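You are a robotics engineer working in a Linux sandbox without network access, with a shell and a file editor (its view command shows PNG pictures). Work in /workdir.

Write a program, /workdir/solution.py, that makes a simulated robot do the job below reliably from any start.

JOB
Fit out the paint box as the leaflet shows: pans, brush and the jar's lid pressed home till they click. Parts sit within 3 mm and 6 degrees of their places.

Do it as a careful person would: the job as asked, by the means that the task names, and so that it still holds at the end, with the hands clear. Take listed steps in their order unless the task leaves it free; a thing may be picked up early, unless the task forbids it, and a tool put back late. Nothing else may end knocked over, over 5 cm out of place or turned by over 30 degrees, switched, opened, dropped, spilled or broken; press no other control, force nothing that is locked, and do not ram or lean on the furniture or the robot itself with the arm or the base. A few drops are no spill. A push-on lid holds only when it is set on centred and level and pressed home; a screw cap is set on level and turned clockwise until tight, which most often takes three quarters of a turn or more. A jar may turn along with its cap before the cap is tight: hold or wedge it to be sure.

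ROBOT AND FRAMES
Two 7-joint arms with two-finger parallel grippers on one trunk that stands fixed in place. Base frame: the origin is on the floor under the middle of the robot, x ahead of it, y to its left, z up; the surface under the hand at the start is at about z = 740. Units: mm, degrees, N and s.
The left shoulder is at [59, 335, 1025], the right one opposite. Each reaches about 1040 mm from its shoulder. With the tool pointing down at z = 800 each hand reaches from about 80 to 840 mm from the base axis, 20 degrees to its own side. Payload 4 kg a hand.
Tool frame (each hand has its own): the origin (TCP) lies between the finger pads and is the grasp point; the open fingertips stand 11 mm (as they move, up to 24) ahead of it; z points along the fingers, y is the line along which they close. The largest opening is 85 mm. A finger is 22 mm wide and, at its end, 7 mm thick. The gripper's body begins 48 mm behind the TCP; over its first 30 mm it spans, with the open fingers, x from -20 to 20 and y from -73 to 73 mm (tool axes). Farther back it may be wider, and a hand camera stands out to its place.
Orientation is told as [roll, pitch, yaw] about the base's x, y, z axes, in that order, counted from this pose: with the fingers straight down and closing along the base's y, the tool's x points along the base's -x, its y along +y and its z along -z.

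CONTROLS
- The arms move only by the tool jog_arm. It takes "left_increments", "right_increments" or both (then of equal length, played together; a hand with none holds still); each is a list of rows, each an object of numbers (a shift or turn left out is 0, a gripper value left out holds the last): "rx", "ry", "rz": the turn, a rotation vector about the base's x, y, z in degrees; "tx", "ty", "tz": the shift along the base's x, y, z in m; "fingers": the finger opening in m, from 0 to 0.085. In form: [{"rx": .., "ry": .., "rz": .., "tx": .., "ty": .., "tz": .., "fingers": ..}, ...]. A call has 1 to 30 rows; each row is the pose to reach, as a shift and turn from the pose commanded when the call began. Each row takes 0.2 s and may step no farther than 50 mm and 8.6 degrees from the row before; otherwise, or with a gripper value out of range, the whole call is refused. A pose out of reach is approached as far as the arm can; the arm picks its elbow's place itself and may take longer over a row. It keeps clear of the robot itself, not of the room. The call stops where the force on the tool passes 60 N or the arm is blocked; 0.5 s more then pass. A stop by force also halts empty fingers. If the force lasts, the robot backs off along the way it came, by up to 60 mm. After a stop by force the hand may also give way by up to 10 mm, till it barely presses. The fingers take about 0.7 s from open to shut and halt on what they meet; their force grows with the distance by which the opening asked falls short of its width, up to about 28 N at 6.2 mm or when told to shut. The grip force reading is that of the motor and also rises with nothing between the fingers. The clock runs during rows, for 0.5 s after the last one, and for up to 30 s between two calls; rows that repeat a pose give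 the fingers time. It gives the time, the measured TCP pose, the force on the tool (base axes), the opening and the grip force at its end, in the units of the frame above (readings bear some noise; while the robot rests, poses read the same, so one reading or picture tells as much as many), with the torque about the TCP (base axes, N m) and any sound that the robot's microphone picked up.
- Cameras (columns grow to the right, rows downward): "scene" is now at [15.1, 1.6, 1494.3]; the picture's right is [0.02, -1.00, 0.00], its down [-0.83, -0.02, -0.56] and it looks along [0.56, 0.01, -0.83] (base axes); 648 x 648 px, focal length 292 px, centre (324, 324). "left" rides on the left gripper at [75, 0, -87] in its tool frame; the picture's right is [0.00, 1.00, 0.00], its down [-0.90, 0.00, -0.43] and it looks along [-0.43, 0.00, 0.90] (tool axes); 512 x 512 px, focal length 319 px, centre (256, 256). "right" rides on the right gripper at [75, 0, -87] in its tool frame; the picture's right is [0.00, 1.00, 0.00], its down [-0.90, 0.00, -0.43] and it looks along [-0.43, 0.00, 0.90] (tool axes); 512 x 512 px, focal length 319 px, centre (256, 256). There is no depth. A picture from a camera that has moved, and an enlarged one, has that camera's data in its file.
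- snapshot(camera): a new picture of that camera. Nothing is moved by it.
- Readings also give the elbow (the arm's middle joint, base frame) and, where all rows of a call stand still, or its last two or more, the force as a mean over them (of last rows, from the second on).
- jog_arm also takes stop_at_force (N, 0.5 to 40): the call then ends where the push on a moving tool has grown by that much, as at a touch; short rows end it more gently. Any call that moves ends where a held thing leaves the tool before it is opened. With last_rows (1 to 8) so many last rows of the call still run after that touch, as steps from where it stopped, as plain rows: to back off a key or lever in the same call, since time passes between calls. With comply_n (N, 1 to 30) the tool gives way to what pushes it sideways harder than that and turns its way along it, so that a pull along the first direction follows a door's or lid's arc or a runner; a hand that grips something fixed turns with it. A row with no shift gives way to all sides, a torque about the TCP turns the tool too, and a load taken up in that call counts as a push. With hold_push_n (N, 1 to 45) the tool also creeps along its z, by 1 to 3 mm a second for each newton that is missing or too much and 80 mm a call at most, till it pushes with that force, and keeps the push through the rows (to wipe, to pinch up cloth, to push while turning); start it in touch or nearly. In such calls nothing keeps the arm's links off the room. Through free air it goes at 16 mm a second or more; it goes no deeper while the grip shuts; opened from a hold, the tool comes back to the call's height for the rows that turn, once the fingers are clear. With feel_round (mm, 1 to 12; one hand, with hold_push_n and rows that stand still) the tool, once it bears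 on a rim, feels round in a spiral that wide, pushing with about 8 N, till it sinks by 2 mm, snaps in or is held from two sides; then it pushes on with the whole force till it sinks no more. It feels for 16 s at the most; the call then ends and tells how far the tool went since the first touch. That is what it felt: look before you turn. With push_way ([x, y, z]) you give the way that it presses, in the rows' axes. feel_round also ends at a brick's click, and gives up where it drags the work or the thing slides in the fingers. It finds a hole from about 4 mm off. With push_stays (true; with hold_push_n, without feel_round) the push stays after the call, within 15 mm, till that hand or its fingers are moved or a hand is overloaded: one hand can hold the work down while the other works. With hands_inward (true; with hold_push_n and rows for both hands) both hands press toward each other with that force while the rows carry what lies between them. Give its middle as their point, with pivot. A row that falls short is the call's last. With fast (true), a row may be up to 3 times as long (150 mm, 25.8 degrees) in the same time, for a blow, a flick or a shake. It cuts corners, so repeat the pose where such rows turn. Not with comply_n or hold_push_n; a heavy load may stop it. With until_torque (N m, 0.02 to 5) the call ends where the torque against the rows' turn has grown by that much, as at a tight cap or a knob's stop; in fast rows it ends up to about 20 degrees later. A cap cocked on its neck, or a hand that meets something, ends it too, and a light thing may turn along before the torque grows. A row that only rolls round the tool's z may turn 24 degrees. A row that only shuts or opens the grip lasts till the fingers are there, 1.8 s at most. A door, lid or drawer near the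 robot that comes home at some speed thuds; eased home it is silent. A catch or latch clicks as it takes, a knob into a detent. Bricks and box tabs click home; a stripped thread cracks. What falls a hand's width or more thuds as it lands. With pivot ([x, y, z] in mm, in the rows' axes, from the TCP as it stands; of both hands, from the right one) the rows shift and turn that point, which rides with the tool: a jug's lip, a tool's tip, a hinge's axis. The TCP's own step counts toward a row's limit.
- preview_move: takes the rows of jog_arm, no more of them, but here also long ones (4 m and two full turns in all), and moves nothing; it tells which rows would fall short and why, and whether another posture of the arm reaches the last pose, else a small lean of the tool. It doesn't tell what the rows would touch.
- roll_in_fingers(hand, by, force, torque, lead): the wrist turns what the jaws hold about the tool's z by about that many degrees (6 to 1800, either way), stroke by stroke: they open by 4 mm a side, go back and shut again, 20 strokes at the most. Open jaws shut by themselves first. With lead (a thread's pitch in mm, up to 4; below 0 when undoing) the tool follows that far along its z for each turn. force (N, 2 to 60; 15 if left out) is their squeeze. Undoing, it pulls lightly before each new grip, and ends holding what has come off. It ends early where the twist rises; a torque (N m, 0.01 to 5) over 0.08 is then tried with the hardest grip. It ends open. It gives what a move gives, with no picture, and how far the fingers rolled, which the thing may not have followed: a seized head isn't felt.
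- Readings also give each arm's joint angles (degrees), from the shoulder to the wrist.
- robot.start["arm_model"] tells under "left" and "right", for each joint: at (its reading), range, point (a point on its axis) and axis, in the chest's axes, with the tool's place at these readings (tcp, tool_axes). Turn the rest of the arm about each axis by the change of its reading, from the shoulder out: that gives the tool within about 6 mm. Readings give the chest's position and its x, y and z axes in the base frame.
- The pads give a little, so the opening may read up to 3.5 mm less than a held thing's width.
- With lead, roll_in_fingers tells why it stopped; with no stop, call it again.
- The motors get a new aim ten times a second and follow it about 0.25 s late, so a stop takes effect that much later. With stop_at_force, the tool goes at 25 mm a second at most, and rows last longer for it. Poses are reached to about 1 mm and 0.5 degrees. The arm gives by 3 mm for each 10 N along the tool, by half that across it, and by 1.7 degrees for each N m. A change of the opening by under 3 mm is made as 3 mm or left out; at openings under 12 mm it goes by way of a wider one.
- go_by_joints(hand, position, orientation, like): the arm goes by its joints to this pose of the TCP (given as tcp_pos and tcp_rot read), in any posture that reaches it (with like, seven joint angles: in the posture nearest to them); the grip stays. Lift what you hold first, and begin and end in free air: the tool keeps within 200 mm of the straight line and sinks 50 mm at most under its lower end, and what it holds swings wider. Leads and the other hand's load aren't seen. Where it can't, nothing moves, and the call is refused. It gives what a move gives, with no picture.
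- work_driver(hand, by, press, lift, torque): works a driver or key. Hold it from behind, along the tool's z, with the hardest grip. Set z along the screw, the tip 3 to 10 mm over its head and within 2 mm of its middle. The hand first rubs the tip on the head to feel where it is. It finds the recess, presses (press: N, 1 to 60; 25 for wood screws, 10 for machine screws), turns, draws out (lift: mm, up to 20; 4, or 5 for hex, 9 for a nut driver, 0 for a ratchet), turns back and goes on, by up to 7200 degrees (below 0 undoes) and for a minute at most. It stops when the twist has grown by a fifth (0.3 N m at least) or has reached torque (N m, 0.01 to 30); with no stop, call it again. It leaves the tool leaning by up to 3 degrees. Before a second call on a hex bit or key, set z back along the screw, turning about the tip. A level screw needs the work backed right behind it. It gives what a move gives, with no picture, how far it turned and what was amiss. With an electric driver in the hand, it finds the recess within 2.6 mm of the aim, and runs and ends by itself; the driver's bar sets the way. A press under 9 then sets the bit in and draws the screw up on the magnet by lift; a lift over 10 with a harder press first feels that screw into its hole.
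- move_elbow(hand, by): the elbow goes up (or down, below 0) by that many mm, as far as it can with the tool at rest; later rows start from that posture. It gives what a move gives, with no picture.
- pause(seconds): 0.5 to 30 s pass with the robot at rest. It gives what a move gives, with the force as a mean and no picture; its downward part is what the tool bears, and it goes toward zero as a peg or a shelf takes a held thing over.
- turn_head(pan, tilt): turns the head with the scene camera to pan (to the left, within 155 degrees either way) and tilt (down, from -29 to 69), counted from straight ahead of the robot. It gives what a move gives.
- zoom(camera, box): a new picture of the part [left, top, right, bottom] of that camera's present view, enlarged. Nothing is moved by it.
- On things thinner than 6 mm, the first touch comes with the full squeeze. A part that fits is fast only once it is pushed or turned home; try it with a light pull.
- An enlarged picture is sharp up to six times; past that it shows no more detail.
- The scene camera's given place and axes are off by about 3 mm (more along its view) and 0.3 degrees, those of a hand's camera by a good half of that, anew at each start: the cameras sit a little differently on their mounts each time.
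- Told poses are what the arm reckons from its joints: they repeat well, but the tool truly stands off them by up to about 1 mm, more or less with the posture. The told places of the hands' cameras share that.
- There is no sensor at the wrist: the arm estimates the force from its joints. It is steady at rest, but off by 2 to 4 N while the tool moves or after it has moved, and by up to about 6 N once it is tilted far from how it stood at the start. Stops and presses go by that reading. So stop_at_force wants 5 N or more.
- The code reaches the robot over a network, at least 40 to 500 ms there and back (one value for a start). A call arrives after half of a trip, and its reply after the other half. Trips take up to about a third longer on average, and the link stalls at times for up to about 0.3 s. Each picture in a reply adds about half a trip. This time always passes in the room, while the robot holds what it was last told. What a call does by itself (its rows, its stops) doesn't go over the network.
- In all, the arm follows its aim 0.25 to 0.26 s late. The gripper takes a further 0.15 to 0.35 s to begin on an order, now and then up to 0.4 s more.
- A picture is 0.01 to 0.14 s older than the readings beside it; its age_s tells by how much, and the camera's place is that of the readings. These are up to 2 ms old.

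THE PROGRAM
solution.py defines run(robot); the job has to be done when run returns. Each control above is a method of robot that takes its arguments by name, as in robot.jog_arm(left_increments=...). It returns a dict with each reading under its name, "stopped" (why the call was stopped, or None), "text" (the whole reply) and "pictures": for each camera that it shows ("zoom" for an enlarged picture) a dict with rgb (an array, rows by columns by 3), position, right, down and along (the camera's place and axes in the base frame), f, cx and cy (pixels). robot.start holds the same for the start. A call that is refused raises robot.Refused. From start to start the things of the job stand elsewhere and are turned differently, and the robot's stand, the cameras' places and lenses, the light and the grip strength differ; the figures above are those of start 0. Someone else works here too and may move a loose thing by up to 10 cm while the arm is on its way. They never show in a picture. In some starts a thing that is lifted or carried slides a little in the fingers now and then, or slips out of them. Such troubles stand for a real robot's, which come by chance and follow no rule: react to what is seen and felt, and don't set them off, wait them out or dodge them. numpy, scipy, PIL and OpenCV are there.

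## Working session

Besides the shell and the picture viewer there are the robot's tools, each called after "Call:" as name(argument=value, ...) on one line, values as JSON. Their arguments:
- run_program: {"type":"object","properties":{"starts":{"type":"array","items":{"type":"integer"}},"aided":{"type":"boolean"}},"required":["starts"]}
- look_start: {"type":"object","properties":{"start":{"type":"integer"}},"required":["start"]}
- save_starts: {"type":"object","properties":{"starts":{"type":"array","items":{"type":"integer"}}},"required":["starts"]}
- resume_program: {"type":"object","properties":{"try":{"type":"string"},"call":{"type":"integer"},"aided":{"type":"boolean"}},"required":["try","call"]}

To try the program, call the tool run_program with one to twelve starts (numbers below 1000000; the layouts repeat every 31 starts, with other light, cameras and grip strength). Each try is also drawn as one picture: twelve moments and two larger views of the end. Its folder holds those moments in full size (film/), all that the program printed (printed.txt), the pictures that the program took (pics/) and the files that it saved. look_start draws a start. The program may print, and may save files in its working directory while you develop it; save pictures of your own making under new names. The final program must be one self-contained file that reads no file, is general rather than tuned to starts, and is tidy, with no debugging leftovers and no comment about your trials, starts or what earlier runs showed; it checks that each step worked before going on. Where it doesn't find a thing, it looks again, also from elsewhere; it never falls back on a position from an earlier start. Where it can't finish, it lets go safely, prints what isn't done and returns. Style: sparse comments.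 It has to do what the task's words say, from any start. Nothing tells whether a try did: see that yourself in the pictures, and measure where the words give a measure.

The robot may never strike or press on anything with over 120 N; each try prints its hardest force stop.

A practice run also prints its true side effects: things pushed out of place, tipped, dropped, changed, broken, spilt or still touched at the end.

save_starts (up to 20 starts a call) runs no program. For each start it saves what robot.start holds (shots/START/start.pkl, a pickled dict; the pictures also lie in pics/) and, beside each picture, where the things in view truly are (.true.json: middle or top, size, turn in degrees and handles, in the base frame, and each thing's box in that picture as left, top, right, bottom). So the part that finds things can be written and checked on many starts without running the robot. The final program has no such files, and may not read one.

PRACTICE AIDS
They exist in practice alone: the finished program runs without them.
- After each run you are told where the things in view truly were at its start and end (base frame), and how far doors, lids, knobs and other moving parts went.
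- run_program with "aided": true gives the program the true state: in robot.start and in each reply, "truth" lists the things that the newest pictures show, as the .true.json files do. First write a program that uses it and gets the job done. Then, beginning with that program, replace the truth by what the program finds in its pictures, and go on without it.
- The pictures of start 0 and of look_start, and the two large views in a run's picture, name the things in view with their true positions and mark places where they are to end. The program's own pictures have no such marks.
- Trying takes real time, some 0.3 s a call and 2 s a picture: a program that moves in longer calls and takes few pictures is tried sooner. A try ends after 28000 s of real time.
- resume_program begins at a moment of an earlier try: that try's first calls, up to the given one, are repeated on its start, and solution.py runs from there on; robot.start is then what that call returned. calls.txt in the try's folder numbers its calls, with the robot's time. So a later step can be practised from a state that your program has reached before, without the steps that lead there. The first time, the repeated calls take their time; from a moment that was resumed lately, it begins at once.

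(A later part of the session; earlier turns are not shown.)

```bash
cd /workdir && ls && wc -l src/*.py src_022/*.py && diff -r src src_022 | head -700
```

```text
a1.py
a2.py
a3.py
a4.py
base.py
boxfits.pkl
build.py
calbox.py
calpart.py
collect.py
data.py
dbg.py
dev.py
dr.sh
drop.py
drops.pkl
dump.py
ed.py
ends.py
final_022.py
fitbox.py
lay.py
lg.sh
mont.py
pics
q.pkl
rec.py
runs
shots
solution.py
src
src_019
src_022
start0
t1.py
t10.py
t11.py
t12.py
t2.py
t3.py
t4.py
t5.py
t6.py
t7.py
t8.py
t9.py
tab.py
tip.py
tri.py
v
x1.py
   108 src/a_geom.py
   174 src/b_vision.py
   186 src/c_models.py
   231 src/d_find.py
   200 src/e_arm.py
   585 src/f_job.py
   108 src_022/a_geom.py
   160 src_022/b_vision.py
   155 src_022/c_models.py
   213 src_022/d_find.py
   194 src_022/e_arm.py
   529 src_022/f_job.py
  2843 total
diff -r src/a_geom.py src_022/a_geom.py
5c5
< from dataclasses import dataclass, replace
---
> from dataclasses import dataclass
diff -r src/b_vision.py src_022/b_vision.py
77,90d76
< def block(pose, top, foot, height, tint):
<     """The silhouette and the upper face of a block, with these half sizes at top and foot, that lies at a pose."""
<     square = np.array([(1, 1), (-1, 1), (-1, -1), (1, -1)])
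<     corners = apply(pose, [np.insert(square * half, 2, z, axis=1) for half, z in ((top, 0), (foot, -height))])
<     rows, centre = [], corners.mean((0, 1))
<     for face in [*corners] + [corners[[0, 0, 1, 1], [i, i - 1, i - 1, i]] for i in range(4)]:
<         back = centre - face.mean(0)
<         for a, b in zip(face, np.roll(face, 1, 0)):
<             inset, inner = 2 * (b - a) / norm(b - a), centre - (a + b) / 2
<             seen = (-inner * (1, 1, 0), inner * (1, 1, 0), GREY) if back[2] < -3 else (back, inner, tint)
<             rows.append(edge(a + inset, b - inset, *seen))
<     return np.concatenate(rows)
< 
< 
diff -r src/c_models.py src_022/c_models.py
76,77d75
<     white: bool = False  # as seen from above
<     quarters: int = 0  # turns about its x that bring a part upright which has tipped over
108c106
<     height=16, symmetry=180, widths=(48,), dip=7.5, sink=6, clicks=False, white=True)
---
>     height=16, symmetry=180, widths=(48,), dip=7.5, sink=6, clicks=False)
121c119
<     height=12.8, symmetry=15, widths=(36,), dip=9, sink=7.5, clicks=True, white=True)
---
>     height=12.8, symmetry=15, widths=(36,), dip=9, sink=7.5, clicks=True)
126,154d123
< def tipped_pan(rotation, hx, hy, height, quarters):
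<     return replace(PAN, edges=block(shift(z=-height / 2) @ rotation @ shift(z=7), (22.5, 14), (21.3, 12.73), 14, BLUE),
<                    solids=[cuboid((-hx, hx), (-hy, hy), (-height, 0))], patch=(hx - 3, hy - 2, 12),
<                    height=height, symmetry=360 // quarters, widths=(2 * hx, 2 * hy), dip=min(height / 2, 12),
<                    core=(cuboid((2 - hx, hx - 2), (2 - hy, hy - 2), (2 - height, -2)),), white=True, quarters=quarters)
< 
< 
< # How parts may lie after a fall. On its side, a part's top faces +y.
< ON_SIDE = shift(0, 14, -21) @ turn(x=-90)
< TIPPED = {
<     PAN: [tipped_pan(turn(x=-90), 22.5, 7, 28, 1), tipped_pan(turn(x=180), 22.5, 14, 14, 2),
<           tipped_pan(turn(x=-90) @ turn(z=90), 14, 7, 45, 1)],
<     JAR: [replace(JAR, edges=np.concatenate([block(ON_SIDE, (21, 21), (20.3, 20.3), 28, PAINT),
<                                              carried(ring(14.1, 10, faces=1), ON_SIDE)]),
<                   solids=[cuboid((-21, 21), (-14, 14), (-42, 0)), cuboid((-11, 11), (14, 24), (-32, -10))],
<                   height=42, symmetry=360, core=tuple(solid.moved(ON_SIDE) for solid in JAR.core), quarters=1)]}
< LID_UPSIDE_DOWN = replace(LID, quarters=2)
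< 
< 
< @cache
< def tinted(kind, hue):
<     """A kind's edges, with those marked PAINT responding to a hue."""
<     edges = kind.edges.copy()
<     if hue is not None:
<         colour = cv2.cvtColor(np.float32([[[hue, 1, 1]]]), cv2.COLOR_HSV2RGB)[0, 0]
<         edges[~edges[:, 4].any(1), 4] = (colour - colour.mean()) / norm(colour - colour.mean())
<     return edges
< 
< 
158c127
<     upright: Kind
---
>     kind: Kind
161d129
<     tipped: Kind = None
167,171c135
<     @property
<     def kind(self):
<         return self.tipped or self.upright
< 
<     @property
---
>     @cached_property
173c137,142
<         return tinted(self.kind, self.hue)
---
>         """The kind's edges; those marked PAINT respond to the part's hue."""
>         edges = self.kind.edges.copy()
>         if self.hue is not None:
>             colour = cv2.cvtColor(np.float32([[[self.hue, 1, 1]]]), cv2.COLOR_HSV2RGB)[0, 0]
>             edges[~edges[:, 4].any(1), 4] = (colour - colour.mean()) / norm(colour - colour.mean())
>         return edges
diff -r src/d_find.py src_022/d_find.py
118,123d117
< def coloured(view, pose, y, z):
<     """Whether a picture shows a colour along the x of a pose, at this y and z."""
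<     colour = np.median(view.sample(view.project(apply(pose, [[(x, y, z) for x in range(-8, 9)]])))[0], axis=0)
<     return np.ptp(colour) > 0.3 * colour.max()
< 
< 
128,129d121
<     if part.tipped and kind.white and coloured(view, pose, 0, 0):
<         raise NotSeen("that is another part")
150c142
<     for spot, score in plan.patches(None if kind.white else part.hue, *kind.patch):
---
>     for spot, score in plan.patches(part.hue, *kind.patch):
154c146
<             guesses = [spot @ turn(z=a) for a in (range(0, kind.symmetry, 18) if part.upright is JAR else [0])]
---
>             guesses = [spot @ turn(z=a) for a in (range(0, 90, 18) if kind is JAR else [0])]
157c149
<             found.append((score * (share ** 2 if kind.white else (1 + share) / 2), pose))
---
>             found.append((score * (share ** 2 if part.hue is None else (1 + share) / 2), pose))
178,179c170,171
<     top = kind.edges[abs(kind.edges[:, 0, 2]) < 1.5]
<     yaws = [0] if part.upright is LID else np.arange(0, 180, 4)
---
>     top = kind.edges[abs(kind.edges[:, 0, 2]) < 1]
>     yaws = np.arange(0, kind.symmetry, 15 if kind is LID else 4)
182c174
<         spots += plan.outlines(top[::max(1, len(top) // 60)], yaws)
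---
>         spots += plan.outlines(top[::len(top) // 60], yaws)
187,196d178
< 
< 
< def tell_way_up(view, part):
<     """Settles what a fitted outline leaves open: if the lid is upside down, and where a tipped pan has its paint."""
<     if part.upright is LID:
<         rim, within = view.sample(view.project(apply(part.pose, [ring(r, 0)[:, 0] for r in (16.5, 13)]))).mean(2)
<         part.tipped = LID_UPSIDE_DOWN if np.median(within / (rim + 1)) < 0.8 else None
<     elif part.upright is PAN and part.kind.quarters == 1:
<         facing = part.pose @ turn(z=180 * (apply(inv(part.pose), view.eye)[1] < 0))
<         part.pose = facing @ turn(z=0 if coloured(view, facing, 6, -part.kind.height / 2) else 180)
diff -r src/e_arm.py src_022/e_arm.py
62,67d61
< def rolling_hand(half_width, half_height, grip_width):
<     """The hand, about a block's middle, that can roll it a quarter turn about x with its fingertips off the ground."""
<     tips = shift(0, max(9.8 - half_width, -7), max(9.8 - half_height, -7))
<     return tips @ turn(z=90) @ turn(y=45) @ shift(z=fingertip(grip_width))
< 
< 
139c133
<         if not (300 < length < reach and 15 < roll < 260 and pose[2, 2] > 0.7):
---
>         if not (300 < length < reach and 15 < roll < 260 and pose[2, 2] > 0.72):
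diff -r src/f_job.py src_022/f_job.py
56c56
<         if part.upright is LID:
---
>         if part.kind is LID:
67,68c67
<         return (not part.tipped and norm(miss[:2]) < 2.5 and -2.5 < miss[2] < proud
<                 and abs(miss[5]) < 4 and norm(miss[3:5]) < 3 * proud)
---
>         return norm(miss[:2]) < 2.5 and -2.5 < miss[2] < proud and abs(miss[5]) < 4 and norm(miss[3:5]) < 3 * proud
147c146
<         box = [BOX_SOLIDS[0].moved(self.box @ shift(z=6))] if part.kind.white else []
---
>         box = [BOX_SOLIDS[0].moved(self.box @ shift(z=6))] if part.hue is None else []
150,159c149,155
<     def sightings(self, view, part, middle, reach):
<         """Copies of a part as it seems to lie in a picture, the likelier first."""
<         trials = [replace(part, tipped=kind) for kind in (None, *TIPPED.get(part.upright, ()))]
<         for trial in trials:
<             with suppress(NotSeen):
<                 yield replace(trial, pose=self.spot(view, trial, middle, reach)[0])
<         for trial in trials:
<             if trial.kind.white:
<                 with suppress(NotSeen):
<                     yield replace(trial, pose=find_outline(view, trial, middle, min(reach, 200), self.blockers(trial)))
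---
>     def search(self, view, part, middle, reach):
>         try:
>             return self.spot(view, part, middle, reach)[0]
>         except NotSeen:
>             if part.hue is not None:
>                 raise
>         return find_outline(view, part, middle, min(reach, 200), self.blockers(part))
168c164
<                 part.tipped, found = None, []
---
>                 found = []
178,180c174
<         if not (seen := next(self.sightings(view, part, point[:2], 30 + height), None)):
<             raise NotSeen(f"{part.name} isn't seen")
<         part.tipped, part.pose = seen.tipped, seen.pose
---
>         part.pose = self.search(view, part, point[:2], 30 + height)
208c202
<         if not part.tipped and (pick := self.straight_home(part, part.pose, self.obstacles(part))):
---
>         if pick := self.straight_home(part, part.pose, self.obstacles(part)):
215,220c209,213
<         fits = []
<         for trial in itertools.chain([part], self.sightings(view, part, part.pose[:2, 3], 100)):
<             fits.append((*fit_closely(view, trial, trial.pose, blockers), trial.tipped))
<             if fits[-1][1] > 0.7 or len(fits) == 2 and not fits[-1][2] and fits[-1][1] > 0.6:
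<                 break
<         pose, share, tipped = max(fits, key=lambda fit: fit[1])
---
>         pose, share = fit_closely(view, part, part.pose, blockers)
>         if share < 0.7:
>             with suppress(NotSeen):
>                 rough = self.search(view, part, part.pose[:2, 3], 100)
>                 pose, share = max((pose, share), fit_closely(view, part, rough, blockers), key=lambda fit: fit[1])
222,223d214
<             if part.tipped:
<                 part.pose = None
225d215
<         part.tipped = tipped
227,230d216
<         tell_way_up(view, part)
<         miss = self.miss(part, pose)
<         if part.kind is BRUSH and abs(miss[0]) < 3 and 2.5 < abs(miss[1]) < 45 and miss[2] < 0 and abs(miss[5]) < 3:
<             part.pose = self.box @ part.home @ shift(y=miss[1])  # its clips tell its height better than a picture
295,316d280
<     def for_rolling(self, part, pose, solids):
<         """The pick with which a tipped part can be rolled upright on open ground."""
<         kind, found = part.kind, []
<         skin = np.concatenate([solid.skin(10) for solid in part.solids(pose)])
<         if tilt_of(pose) > 9 or clearance(skin, self.fixtures() + self.others(part)) < 12:
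<             return None
<         middle, hand = shift(z=-kind.height / 2), rolling_hand(kind.solids[0].high[1], kind.height / 2, kind.widths[0])
<         for arm, same in itertools.product(self.arms, alike(kind, level(pose))):
<             hands = [same @ middle @ turn(x=angle) @ hand for angle in (0, 45, 90)]
<             hands[1:] = [shift(z=rise) @ later for rise, later in zip((8, kind.solids[0].high[1] - kind.height / 2), hands[1:])]
<             cost = sum(arm.strain(each @ shift(z=z), REACH + z / 4) for each in hands for z in (0, STANDOFF))
<             if cost < 20:
<                 found.append((cost + norm((hands[0] - arm.pose)[:3]) / 200, arm, hands))
<         for _, arm, hands in sorted(found, key=lambda item: item[0]):
<             grip = Grip(inv(pose) @ hands[0], kind.widths[0], 0, False)
<             if opening := min(self.opening_for(each, grip, solids) or 0 for each in hands):
<                 return Pick(arm, grip, opening)
< 
<     def direct(self, part, pose, solids):
<         """The pick that takes a part on from a pose with no change of grip."""
<         return (self.for_rolling if part.tipped else self.straight_home)(part, pose, solids)
< 
336c300
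<         if pick := self.direct(part, part.pose, solids):
---
>         if pick := self.straight_home(part, part.pose, solids):
339c303
<                                        if self.direct(part, spot, solids)), 12))
---
>                                        if self.straight_home(part, spot, solids)), 12))
443,460d406
<     def stand_up(self, arm, part):
<         """Rolls a held part that has tipped over, in quarter turns with a new grip for each."""
<         kind, width = part.kind, part.kind.widths[0]
<         wide, high = kind.solids[0].high[1], kind.height / 2
<         middle = shift(*part.pose[:3, 3]) @ shift(z=-high) @ turn(z=yaw_of(arm.pose) - 90)
<         for quarter in range(kind.quarters):
<             hand = rolling_hand(wide, high, width)
<             if quarter:
<                 arm.fingers(width + 10)
<                 arm.move(middle @ shift(z=4) @ turn(x=45) @ hand, middle @ hand)
<                 arm.fingers(0)
<             raised = middle @ shift(z=math.hypot(wide, high) - high + 6)
<             arm.move(*[raised @ turn(x=angle) @ hand for angle in (0, 30, 60, 90)])
<             middle, wide, high = middle @ shift(z=wide - high), high, wide
<             arm.feel(middle @ shift(z=-8) @ turn(x=90) @ hand, 5)
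<         self.let_go(arm, 10)
<         part.tipped, part.pose = None, middle @ shift(z=high)
< 
518,522c464
<             if pick.spot is not None:
<                 self.set_down(arm, pick.spot)
<             elif part.tipped:
<                 self.stand_up(arm, part)
<             else:
---
>             if pick.spot is None:
523a466,467
>             else:
>                 self.set_down(arm, pick.spot)
542c486
<         for _ in range(8):
---
>         for _ in range(6):
```

```bash
cd /workdir && cat src/a_geom.py src/b_vision.py src/c_models.py
```

```text
"""Fits out the paint box as its leaflet shows. Lengths are in mm, angles in degrees."""
import itertools
import math
from contextlib import suppress
from dataclasses import dataclass, replace
from functools import cache, cached_property

import cv2
import numpy as np
from scipy import ndimage
from scipy.optimize import least_squares
from scipy.spatial.transform import Rotation


# ---------------------------------------------------------------- geometry

def shift(x=0.0, y=0.0, z=0.0):
    pose = np.eye(4)
    pose[:3, 3] = x, y, z
    return pose


def twist(v):
    """The pose for a shift v[:3] and a rotation vector v[3:]."""
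    pose = shift(*v[:3])
    pose[:3, :3] = Rotation.from_rotvec(v[3:], degrees=True).as_matrix()
    return pose


def untwist(pose):
    return np.r_[pose[:3, 3], Rotation.from_matrix(pose[:3, :3]).as_rotvec(degrees=True)]


def turn(x=0.0, y=0.0, z=0.0):
    return twist([0, 0, 0, x, y, z])


def apply(pose, points):
    return np.asarray(points, float) @ pose[:3, :3].T + pose[:3, 3]


def yaw_of(pose):
    return math.degrees(math.atan2(pose[1, 0] - pose[0, 1], pose[0, 0] + pose[1, 1]))


def tilt_of(pose):
    return math.degrees(math.acos(min(1.0, pose[2, 2])))


def level(pose):
    return shift(*pose[:3, 3]) @ turn(z=yaw_of(pose))


def wrap(angle, period=360):
    return (angle + period / 2) % period - period / 2


def apart(a, b):
    return norm(a[:2, 3] - b[:2, 3])


inv, norm = np.linalg.inv, np.linalg.norm


@dataclass
class Solid:
    """A cuboid that spans low to high in the frame of pose."""
    pose: np.ndarray
    low: tuple
    high: tuple

    def moved(self, pose):
        return Solid(pose @ self.pose, self.low, self.high)

    @cached_property
    def bounds(self):
        corners = apply(self.pose, list(itertools.product(*zip(self.low, self.high))))
        return corners.min(0), corners.max(0)

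    def skin(self, gap):
        axes = [np.linspace(a, b, math.ceil((b - a) / gap) + 1) for a, b in zip(self.low, self.high)]
        points = np.stack(np.meshgrid(*axes), -1).reshape(-1, 3)
        return apply(self.pose, points[((points == self.low) | (points == self.high)).any(1)])

    def distance(self, points):
        local = apply(inv(self.pose), points)
        out = np.maximum(self.low - local, local - self.high)
        return norm(out.clip(0), axis=-1) + out.max(-1).clip(None, 0)

    def hides(self, points, eye, margin):
        back = inv(self.pose)
        local = apply(back, points)
        way = apply(back, eye) - local + 1e-9
        a, b = (np.subtract(self.low, margin) - local) / way, (np.add(self.high, margin) - local) / way
        return np.minimum(a, b).max(1).clip(0) < np.maximum(a, b).min(1).clip(None, 1)


def cuboid(xs, ys, zs):
    low, high = zip(sorted(xs), sorted(ys), sorted(zs))
    return Solid(np.eye(4), low, high)


def clearance(points, solids, enough=20.0):
    low, high, least = points.min(0) - enough, points.max(0) + enough, enough
    for solid in solids:
        if (solid.bounds[0] < high).all() and (solid.bounds[1] > low).all():
            least = min(least, solid.distance(points).min())
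    return least


# ---------------------------------------------------------------- pictures and edge fitting

class Trouble(Exception):
    """A step didn't work."""


class NotSeen(Trouble):
    pass


class View:
    def __init__(self, picture, mount=np.eye(4), white=1.0):
        self.rgb = (picture["rgb"] / white).astype(np.float32)
        self.told = shift(*picture["position"])
        axes = np.column_stack([picture[k] for k in ("right", "down", "along")])
        self.told[:3, :3] = Rotation.from_matrix(axes).as_matrix()
        self.pose = self.told @ mount
        self.eye = self.pose[:3, 3]
        self.f, self.centre = picture["f"], np.array([picture["cx"], picture["cy"]]) - 0.5

    def project(self, points):
        local = apply(inv(self.pose), points)
        return local[..., :2] / local[..., 2:].clip(1) * self.f + self.centre

    def onto(self, pixels, plane):
        """Where pixels lie in the xy plane of a frame, in that frame."""
        camera = inv(plane) @ self.pose
        rays = np.insert((np.asarray(pixels, float) - self.centre) / self.f, 2, 1, axis=-1) @ camera[:3, :3].T
        return camera[:3, 3] - rays * camera[2, 3] / rays[..., 2:]

    def inside(self, pixels, margin=2):
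        return ((pixels > margin) & (pixels < len(self.rgb) - 1 - margin)).all(-1)

    def sample(self, pixels):
        x, y = np.float32(pixels[..., 0]), np.float32(pixels[..., 1])
        return cv2.remap(self.rgb, x, y, cv2.INTER_LINEAR, borderMode=cv2.BORDER_REPLICATE)


GREY, BLUE, PAINT = (1 / 3, 1 / 3, 1 / 3), (0, 0, 1), (0, 0, 0)
UP = (0, 0, 1)
ANY = (0, 0, 0)


def edge(a, b, faces=UP, inner=ANY, tint=GREY, gap=1.5):
    """Samples of a straight edge, as rows of point, direction, faces, inner and tint.

    The edge shows where the direction `faces` points to the camera. Its signal is tint . rgb,
    which is higher on the side of `inner`, or changes either way if that is ANY.
    """
    a, b = np.array(a, float), np.array(b, float)
    count = max(2, int(norm(b - a) / gap))
    return np.array([[a + (b - a) * t, (b - a) / norm(b - a), faces, inner, tint]
                     for t in (np.arange(count) + 0.5) / count])


def ring(radius, z, y=0.0, faces=None, sign=0, tint=GREY, count=60):
    rows = []
    for a in np.arange(count) * 2 * math.pi / count:
        out = np.array([math.cos(a), math.sin(a), 0])
        rows.append([radius * out + (0, y, z), np.cross(UP, out), UP if faces is None else faces * out,
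                     -sign * out, tint])
    return np.array(rows)


def outline(hx, hy, z, faces=None, sign=0, tint=GREY, corner=3.0, gap=1.5):
    """The four sides of a rectangle; faces is 1 or -1 for sides that show from without or within."""
    rows = []
    for out, far, half in (((1, 0, 0), hx, hy), ((-1, 0, 0), hx, hy), ((0, 1, 0), hy, hx), ((0, -1, 0), hy, hx)):
        out = np.array(out, float)
        middle, along = far * out + (0, 0, z), np.cross(UP, out) * (half - corner)
        rows.append(edge(middle - along, middle + along, UP if faces is None else faces * out, -sign * out, tint, gap))
    return np.concatenate(rows)


def block(pose, top, foot, height, tint):
    """The silhouette and the upper face of a block, with these half sizes at top and foot, that lies at a pose."""
    square = np.array([(1, 1), (-1, 1), (-1, -1), (1, -1)])
    corners = apply(pose, [np.insert(square * half, 2, z, axis=1) for half, z in ((top, 0), (foot, -height))])
    rows, centre = [], corners.mean((0, 1))
    for face in [*corners] + [corners[[0, 0, 1, 1], [i, i - 1, i - 1, i]] for i in range(4)]:
        back = centre - face.mean(0)
        for a, b in zip(face, np.roll(face, 1, 0)):
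            inset, inner = 2 * (b - a) / norm(b - a), centre - (a + b) / 2
            seen = (-inner * (1, 1, 0), inner * (1, 1, 0), GREY) if back[2] < -3 else (back, inner, tint)
            rows.append(edge(a + inset, b - inset, *seen))
    return np.concatenate(rows)


def carried(edges, pose):
    edges = edges.copy()
    edges[:, :4] = edges[:, :4] @ pose[:3, :3].T
    edges[:, 0] += pose[:3, 3]
    return edges


class EdgeScan:
    """The picture's gradients across those edges of a model that show at a pose."""

    def __init__(self, view, edges, pose, solids, blockers, span):
        eye = apply(inv(pose), view.eye)
        edges = edges[((eye - edges[:, 0]) * edges[:, 2]).sum(1) > 0]
        edges = edges[view.inside(view.project(apply(pose, edges[:, 0])), 4)]
        for solid in solids:
            edges = edges[~solid.hides(edges[:, 0], eye, -0.3)]
        for solid in blockers:
            edges = edges[~solid.hides(apply(pose, edges[:, 0]), view.eye, 1.5)]
        if len(edges) < 20:
            raise NotSeen("too few edges show")
        self.points, along, _, inner, tint = edges.transpose(1, 0, 2)
        self.pixels = view.project(apply(pose, self.points))

        def motion(step):
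            return view.project(apply(pose, self.points + step)) - self.pixels

        tangent = motion(0.1 * along)
        tangent /= norm(tangent, axis=1, keepdims=True)
        self.normal = tangent[:, ::-1] * (1, -1)
        self.jacobian = np.column_stack([(motion(apply(twist(0.01 * e), self.points) - self.points) * self.normal).sum(1)
                                         for e in np.eye(6)]) * 100
        self.scale = view.f / np.median(norm(self.points - eye, axis=1))
        self.offsets = np.arange(-(reach := math.ceil(span * self.scale) + 4), reach + 0.1, 0.5)
        line = self.pixels[:, None] + self.normal[:, None] * self.offsets[:, None]
        rgb = sum(view.sample(line + k * tangent[:, None]) for k in (-1.5, 0, 1.5)) / 3
        slope = 2 * ndimage.gaussian_filter1d((rgb * tint[:, None]).sum(2), 2, order=1, mode="nearest")
        slope /= ndimage.uniform_filter1d(rgb.mean(2), 17) + 15
        sign = np.sign((motion(0.1 * inner) * self.normal).sum(1))[:, None] * inner.any(1)[:, None]
        self.slope = np.where(sign == 0, abs(slope), (sign * slope).clip(0))

    def search(self, steps):
        """The twist among steps that lays most of the model on edges, and its score."""
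        some = np.linspace(0, len(self.slope) - 1, min(160, len(self.slope))).astype(int)
        strength = self.slope[some] / (self.slope[some] + 0.03)
        strength = ndimage.maximum_filter1d(strength, 1 + 2 * round(0.8 * self.scale))
        scores = np.zeros(len(steps))
        for row, jacobian in zip(strength, self.jacobian[some]):
            scores += row.take((steps @ (2 * jacobian) + (0.5 - 2 * self.offsets[0])).astype(int), mode="clip")
        return steps[scores.argmax()], scores.max() / len(some)

    def nearest(self, width):
        """Each sample's offset to the likeliest edge within about width pixels, and its weight."""
        left, mid, right = self.slope[:, :-2], self.slope[:, 1:-1], self.slope[:, 2:]
        likely = (mid > left) * (mid >= right) * mid / (mid + 0.1) * np.exp(-0.5 * (self.offsets[1:-1] / width) ** 2)
        rows, best = np.arange(len(mid)), likely.argmax(1)
        a, b, c = left[rows, best], mid[rows, best], right[rows, best]
        offset = self.offsets[best + 1] + (0.25 * (a - c) / (a - 2 * b + c - 1e-9)).clip(-0.5, 0.5)
        return offset, (likely.max(1) > 1e-3) * b ** 2 / (b ** 2 + 0.015 ** 2)


def grid(*reaches):
    """Twists on a grid, from (reach, step) for each of the six freedoms or 0 for a fixed one."""
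    axes = [np.arange(-r[0], r[0] + 1e-6, r[1]) if r else [0.0] for r in reaches]
    return np.stack(np.meshgrid(*axes), -1).reshape(-1, 6)


def refine(view, edges, pose, sigma, solids=(), blockers=(), prior=None, spans=(1.5, 1.0, 0.6, 0.4, 0.3)):
    """Fits a model's edges to a picture; gives the pose and the share of them that were found."""
    prior = pose if prior is None else prior
    stiffness = np.diag(1 / np.square(sigma))
    for span in spans:
        scan = EdgeScan(view, edges, pose, solids, blockers, 2 * span)
        width = max(span * scan.scale, 1.2)
        offset, weight = scan.nearest(width)
        away, step = untwist(inv(prior) @ pose), np.zeros(6)
        for soft in np.geomspace(2 * width, max(0.7, 0.4 * width), 6):
            w = weight / (1 + ((offset - scan.jacobian @ step) / soft) ** 2) ** 2 * min(1, 60 / len(weight))
            a = scan.jacobian.T * w
            step = np.linalg.solve(a @ scan.jacobian + stiffness, a @ offset - stiffness @ away)
        pose = pose @ twist(step)
    miss = (offset - scan.jacobian @ step) / max(0.9, 0.22 * scan.scale)
    return pose, np.mean((weight > 0.3) / (1 + miss ** 4))




# ---------------------------------------------------------------- the things of the job

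# The box's frame: origin under its middle, x towards the row of cells, y to the first cell.
BOARD_Z, TABLE_Z = 746.0, 740.0
FLOOR = 4.0
CELLS = [(42.1, (3.5 - i) * 32.8) for i in range(8)]
JAR_POCKET, DISH_POCKET = (-25.5, -94.3), (-15.5, 61.6)
CLIPS = [(-56.0, 6.0), (-56.0, 70.0)]


def box_model():
    edges, solids = [], [cuboid((-72, 72), (-138, 138), (0, FLOOR))]

    def wall(xs, ys, top, sides, bright=1):
        solid = cuboid(xs, ys, (0, top))
        solids.append(solid)
        low, high = np.array(solid.low), np.array(solid.high)
        across = int(np.argmin((high - low)[:2]))
        inset = 2 * np.eye(3)[1 - across]
        for side in sides:
            a, b = low + inset, high - inset
            a[across] = b[across] = (high if side > 0 else low)[across]
            out = side * np.eye(3)[across]
            edges.append(edge((*a[:2], top), (*b[:2], top), UP if bright > 0 else -out, -bright * out, gap=4))
            edges.append(edge((*a[:2], 5), (*b[:2], 5), out, out, gap=4))

    for x, y in CELLS:
        wall((x - 26.9, x - 22.94), (y - 14.5, y + 14.5), 10, (-1, 1))
        wall((x + 22.94, x + 26.9), (y - 14.5, y + 14.5), 10, (-1,))
    for i in range(9):
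        y = (i - 4) * 32.8
        wall((19.2, 65), (y - 1.93, y + 1.93), 10, (1,) if i == 0 else (-1,) if i == 8 else (-1, 1))
    for (x, y), hx, hy, top in ((JAR_POCKET, 21.35, 21.35, 14.3), (DISH_POCKET, 24.5, 60.3, 10.1)):
        for s in (-1, 1):
            wall((x - hx, x + hx), (y + s * hy, y + s * (hy + 2.9)), top, (-1, 1))
            for t in (-1, 1):
                wall((x + t * hx, x + t * (hx + 2.9)), (y + s * 12, y + s * (hy + 2.9)), top, (-1, 1))
    wall((-72, -68.8), (-135, 135), 8.2, (1,), -1)
    for s in (-1, 1):
        wall((-68, 14), (s * 134.9, s * 138), 8.2, (-s,), -1)
    solids += [cuboid((x - 6, x + 6), (y - 3, y + 3), (0, 14)) for x, y in CLIPS]
    return np.concatenate(edges), solids


BOX_EDGES, BOX_SOLIDS = box_model()
BOARD = cuboid((-180, 140), (-380, 380), (-6, 0))
BOX_LEDGE = cuboid((-76, 76), (-142, 142), (0, 4.3))
CORNER_STOPS = [cuboid((56 * s, 83 * s), (122 * t, 149 * t), (0, 6)) for s in (-1, 1) for t in (-1, 1)]
BRUSH_RESTS = [cuboid((-116, -96), (y - 5, y + 5), (0, 13)) for y in (-228, -292)]

# The leaflet's frame: origin amid the row of pans in its view from above, on the leaning sheet.
SWATCH_PITCH, SWATCH_HEIGHT = 14.6, 55.5
LEAFLET = Solid(turn(y=28.8), (-3, -78, -65), (40, 348, 243))
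SHEET = apply(LEAFLET.pose, [(0, -75, -62), (0, 345, -62), (0, 345, 240), (0, -75, 240)])
LEAFLET_EDGES = np.concatenate([edge(a, b, (-1, 0, 1), SHEET.mean(0) - (a + b) / 2, BLUE, 10)
                                for a, b in zip(SHEET, np.roll(SHEET, 1, 0))])


@dataclass(eq=False)
class Kind:
    """A sort of part. Its origin is on top of the gripped body; in the box the fingers close along its x."""
    edges: np.ndarray
    solids: list
    patch: tuple  # half sizes of the face that it is spotted by, and the gap to the background
    search: np.ndarray  # twists tried on a rough pose
    sigma: tuple  # how far a fit may stray from it
    height: float  # of the origin over the foot
    symmetry: float  # the least turn that leaves it alike
    widths: tuple  # along x and, if it can be held so, along y
    dip: float  # how far under the origin the fingertips go
    sink: float  # from first meeting its place to home
    clicks: bool
    core: tuple = ()  # solids that hide its own edges
    white: bool = False  # as seen from above
    quarters: int = 0  # turns about its x that bring a part upright which has tipped over


def brush_edges():
    rows = [edge((-1.2, 80, 0), (1.2, 80, 0), UP, (0, -1, 0), PAINT, 0.3)]
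    profile = [(79, 1.7), (60, 2.75), (50, 3.1), (40, 3.3), (20, 3.4), (-38, 3.4)]
    for s in (-1, 1):
        rows += [edge((s * r0, y0, 0), (s * r1, y1, 0), UP, (-s, 0, 0), PAINT, 3)
                 for (y0, r0), (y1, r1) in zip(profile, profile[1:])]
        rows.append(edge((s * 3.2, -42, 0), (s * 3.1, -60, 0), UP, (-s, 0, 0), BLUE, 3))
    rows.append(edge((-1.5, -40, 3.2), (1.5, -40, 3.2), UP, (0, 1, 0), PAINT, 0.35))
    rows.append(edge((-1.5, -61.7, 2.9), (1.5, -61.7, 2.9), UP, (0, 1, 0), BLUE, 0.35))
    return np.concatenate(rows)


PAN = Kind(
    edges=np.concatenate([outline(21.2, 12.72, 0, 1, 1, PAINT), outline(20.95, 12.47, -0.97, -1, 1, PAINT),
                          outline(22.5, 13.97, -0.05, -1, 1, BLUE, gap=2), outline(22.4, 13.9, 0, 1, 1, gap=2),
                          outline(21.3, 12.73, -14, 1, gap=3)]),
    solids=[cuboid((-22.5, 22.5), (-14, 14), (-14, 0))], patch=(19, 10.5, 4),
    search=grid((6, 1), (6, 1), (6, 6), 0, 0, (12, 3)), sigma=(9, 9, 6, 10, 10, 12),
    height=14, symmetry=180, widths=(45, 28), dip=7, sink=6, clicks=True)
BRUSH = Kind(
    edges=brush_edges(), solids=[cuboid((-3.5, 3.5), (-80, 80), (-3.5, 3.5))], patch=(2.5, 55, 3),
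    search=grid((4, 0.7), (10, 1), (6, 3), 0, 0, (4, 0.5)), sigma=(5, 8, 4, 1, 0.01, 5),
    height=3.5, symmetry=360, widths=(7,), dip=3.5, sink=6, clicks=True)
DISH = Kind(
    edges=np.concatenate([outline(23.95, 60, 0, -1, 1, BLUE, gap=3), outline(23.65, 59.7, 0, 1, 1, gap=3),
                          outline(23.65, 59.65, -16, 1, gap=4), *(ring(17.43, 0, y, count=36) for y in (-38, 0, 38))]),
    solids=[cuboid((-24, 24), (-60, 60), (-16, 0))], patch=(21, 56, 6),
    search=grid((7.5, 1.25), (7.5, 1.25), (6, 3), 0, 0, (4, 1)), sigma=(6, 6, 6, 5, 5, 5),
    height=16, symmetry=180, widths=(48,), dip=7.5, sink=6, clicks=False, white=True)
JAR = Kind(
    edges=np.concatenate([ring(11.96, 10.07, sign=-1), ring(14.1, 10.07, count=30), outline(21, 21, 0, -1, gap=2),
                          outline(20.4, 20.4, 0.27, 1, 1, gap=2), outline(20.6, 20.6, -28, 1, corner=5, gap=3)]),
    solids=[cuboid((-21, 21), (-21, 21), (-28, 0)), cuboid((-11, 11), (-11, 11), (0, 10))], patch=(17, 17, 20),
    search=grid((12, 1.2), (12, 1.2), (6, 3), 0, 0, (9, 3)), sigma=(6, 6, 6, 4, 4, 8),
    height=28, symmetry=90, widths=(42,), dip=13, sink=10, clicks=False,
    core=(cuboid((-19, 19), (-19, 19), (-27, -1)), cuboid((-10, 10), (-10, 10), (-1, 9))))
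LID = Kind(
    edges=np.concatenate([ring(18, -0.3, faces=-1, sign=1, tint=BLUE, count=80),
                          ring(18.05, 0.1, faces=1, sign=1, count=80), ring(17.95, -12.8, faces=1)]),
    solids=[cuboid((-x, x), (-y, y), (-12.8, 0)) for x, y in ((17.5, 9), (14, 14), (9, 17.5))], patch=(12, 12, 8),
    search=grid((7, 1), (7, 1), (6, 3), 0, 0, 0), sigma=(6, 6, 6, 10, 10, 0.01),
    height=12.8, symmetry=15, widths=(36,), dip=9, sink=7.5, clicks=True, white=True)
PAN_PAINT = ~PAN.edges[:, 4].any(1)
BRUSH_HUE, JAR_HUE = 358, 203


def tipped_pan(rotation, hx, hy, height, quarters):
    return replace(PAN, edges=block(shift(z=-height / 2) @ rotation @ shift(z=7), (22.5, 14), (21.3, 12.73), 14, BLUE),
                   solids=[cuboid((-hx, hx), (-hy, hy), (-height, 0))], patch=(hx - 3, hy - 2, 12),
                   height=height, symmetry=360 // quarters, widths=(2 * hx, 2 * hy), dip=min(height / 2, 12),
                   core=(cuboid((2 - hx, hx - 2), (2 - hy, hy - 2), (2 - height, -2)),), white=True, quarters=quarters)


# How parts may lie after a fall. On its side, a part's top faces +y.
ON_SIDE = shift(0, 14, -21) @ turn(x=-90)
TIPPED = {
    PAN: [tipped_pan(turn(x=-90), 22.5, 7, 28, 1), tipped_pan(turn(x=180), 22.5, 14, 14, 2),
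          tipped_pan(turn(x=-90) @ turn(z=90), 14, 7, 45, 1)],
    JAR: [replace(JAR, edges=np.concatenate([block(ON_SIDE, (21, 21), (20.3, 20.3), 28, PAINT),
                                             carried(ring(14.1, 10, faces=1), ON_SIDE)]),
                  solids=[cuboid((-21, 21), (-14, 14), (-42, 0)), cuboid((-11, 11), (14, 24), (-32, -10))],
                  height=42, symmetry=360, core=tuple(solid.moved(ON_SIDE) for solid in JAR.core), quarters=1)]}
LID_UPSIDE_DOWN = replace(LID, quarters=2)


@cache
def tinted(kind, hue):
    """A kind's edges, with those marked PAINT responding to a hue."""
    edges = kind.edges.copy()
    if hue is not None:
        colour = cv2.cvtColor(np.float32([[[hue, 1, 1]]]), cv2.COLOR_HSV2RGB)[0, 0]
        edges[~edges[:, 4].any(1), 4] = (colour - colour.mean()) / norm(colour - colour.mean())
    return edges


@dataclass(eq=False)
class Part:
    name: str
    upright: Kind
    home: np.ndarray  # in the box's frame
    hue: float = None
    tipped: Kind = None
    pose: np.ndarray = None
    pressed: bool = False  # with the fingertips, since it was last held
    clicked: bool = False
    seated: bool = False

    @property
    def kind(self):
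        return self.tipped or self.upright

    @property
    def edges(self):
        return tinted(self.kind, self.hue)

    def solids(self, pose=None):
        pose = self.pose if pose is None else pose
        return [] if pose is None else [solid.moved(pose) for solid in self.kind.solids]


def parts_in_order(hues):
    pans = [Part(f"pan {i + 1}", PAN, shift(*cell, FLOOR + PAN.height), hue)
            for i, (cell, hue) in enumerate(zip(CELLS, hues))]
    return pans + [Part("brush", BRUSH, shift(*np.mean(CLIPS, axis=0), 11.7), BRUSH_HUE),
                   Part("mixing dish", DISH, shift(*DISH_POCKET, FLOOR + DISH.height)),
                   Part("jar", JAR, shift(*JAR_POCKET, FLOOR + JAR.height), JAR_HUE),
                   Part("lid", LID, shift(*JAR_POCKET, 47.3))]
```

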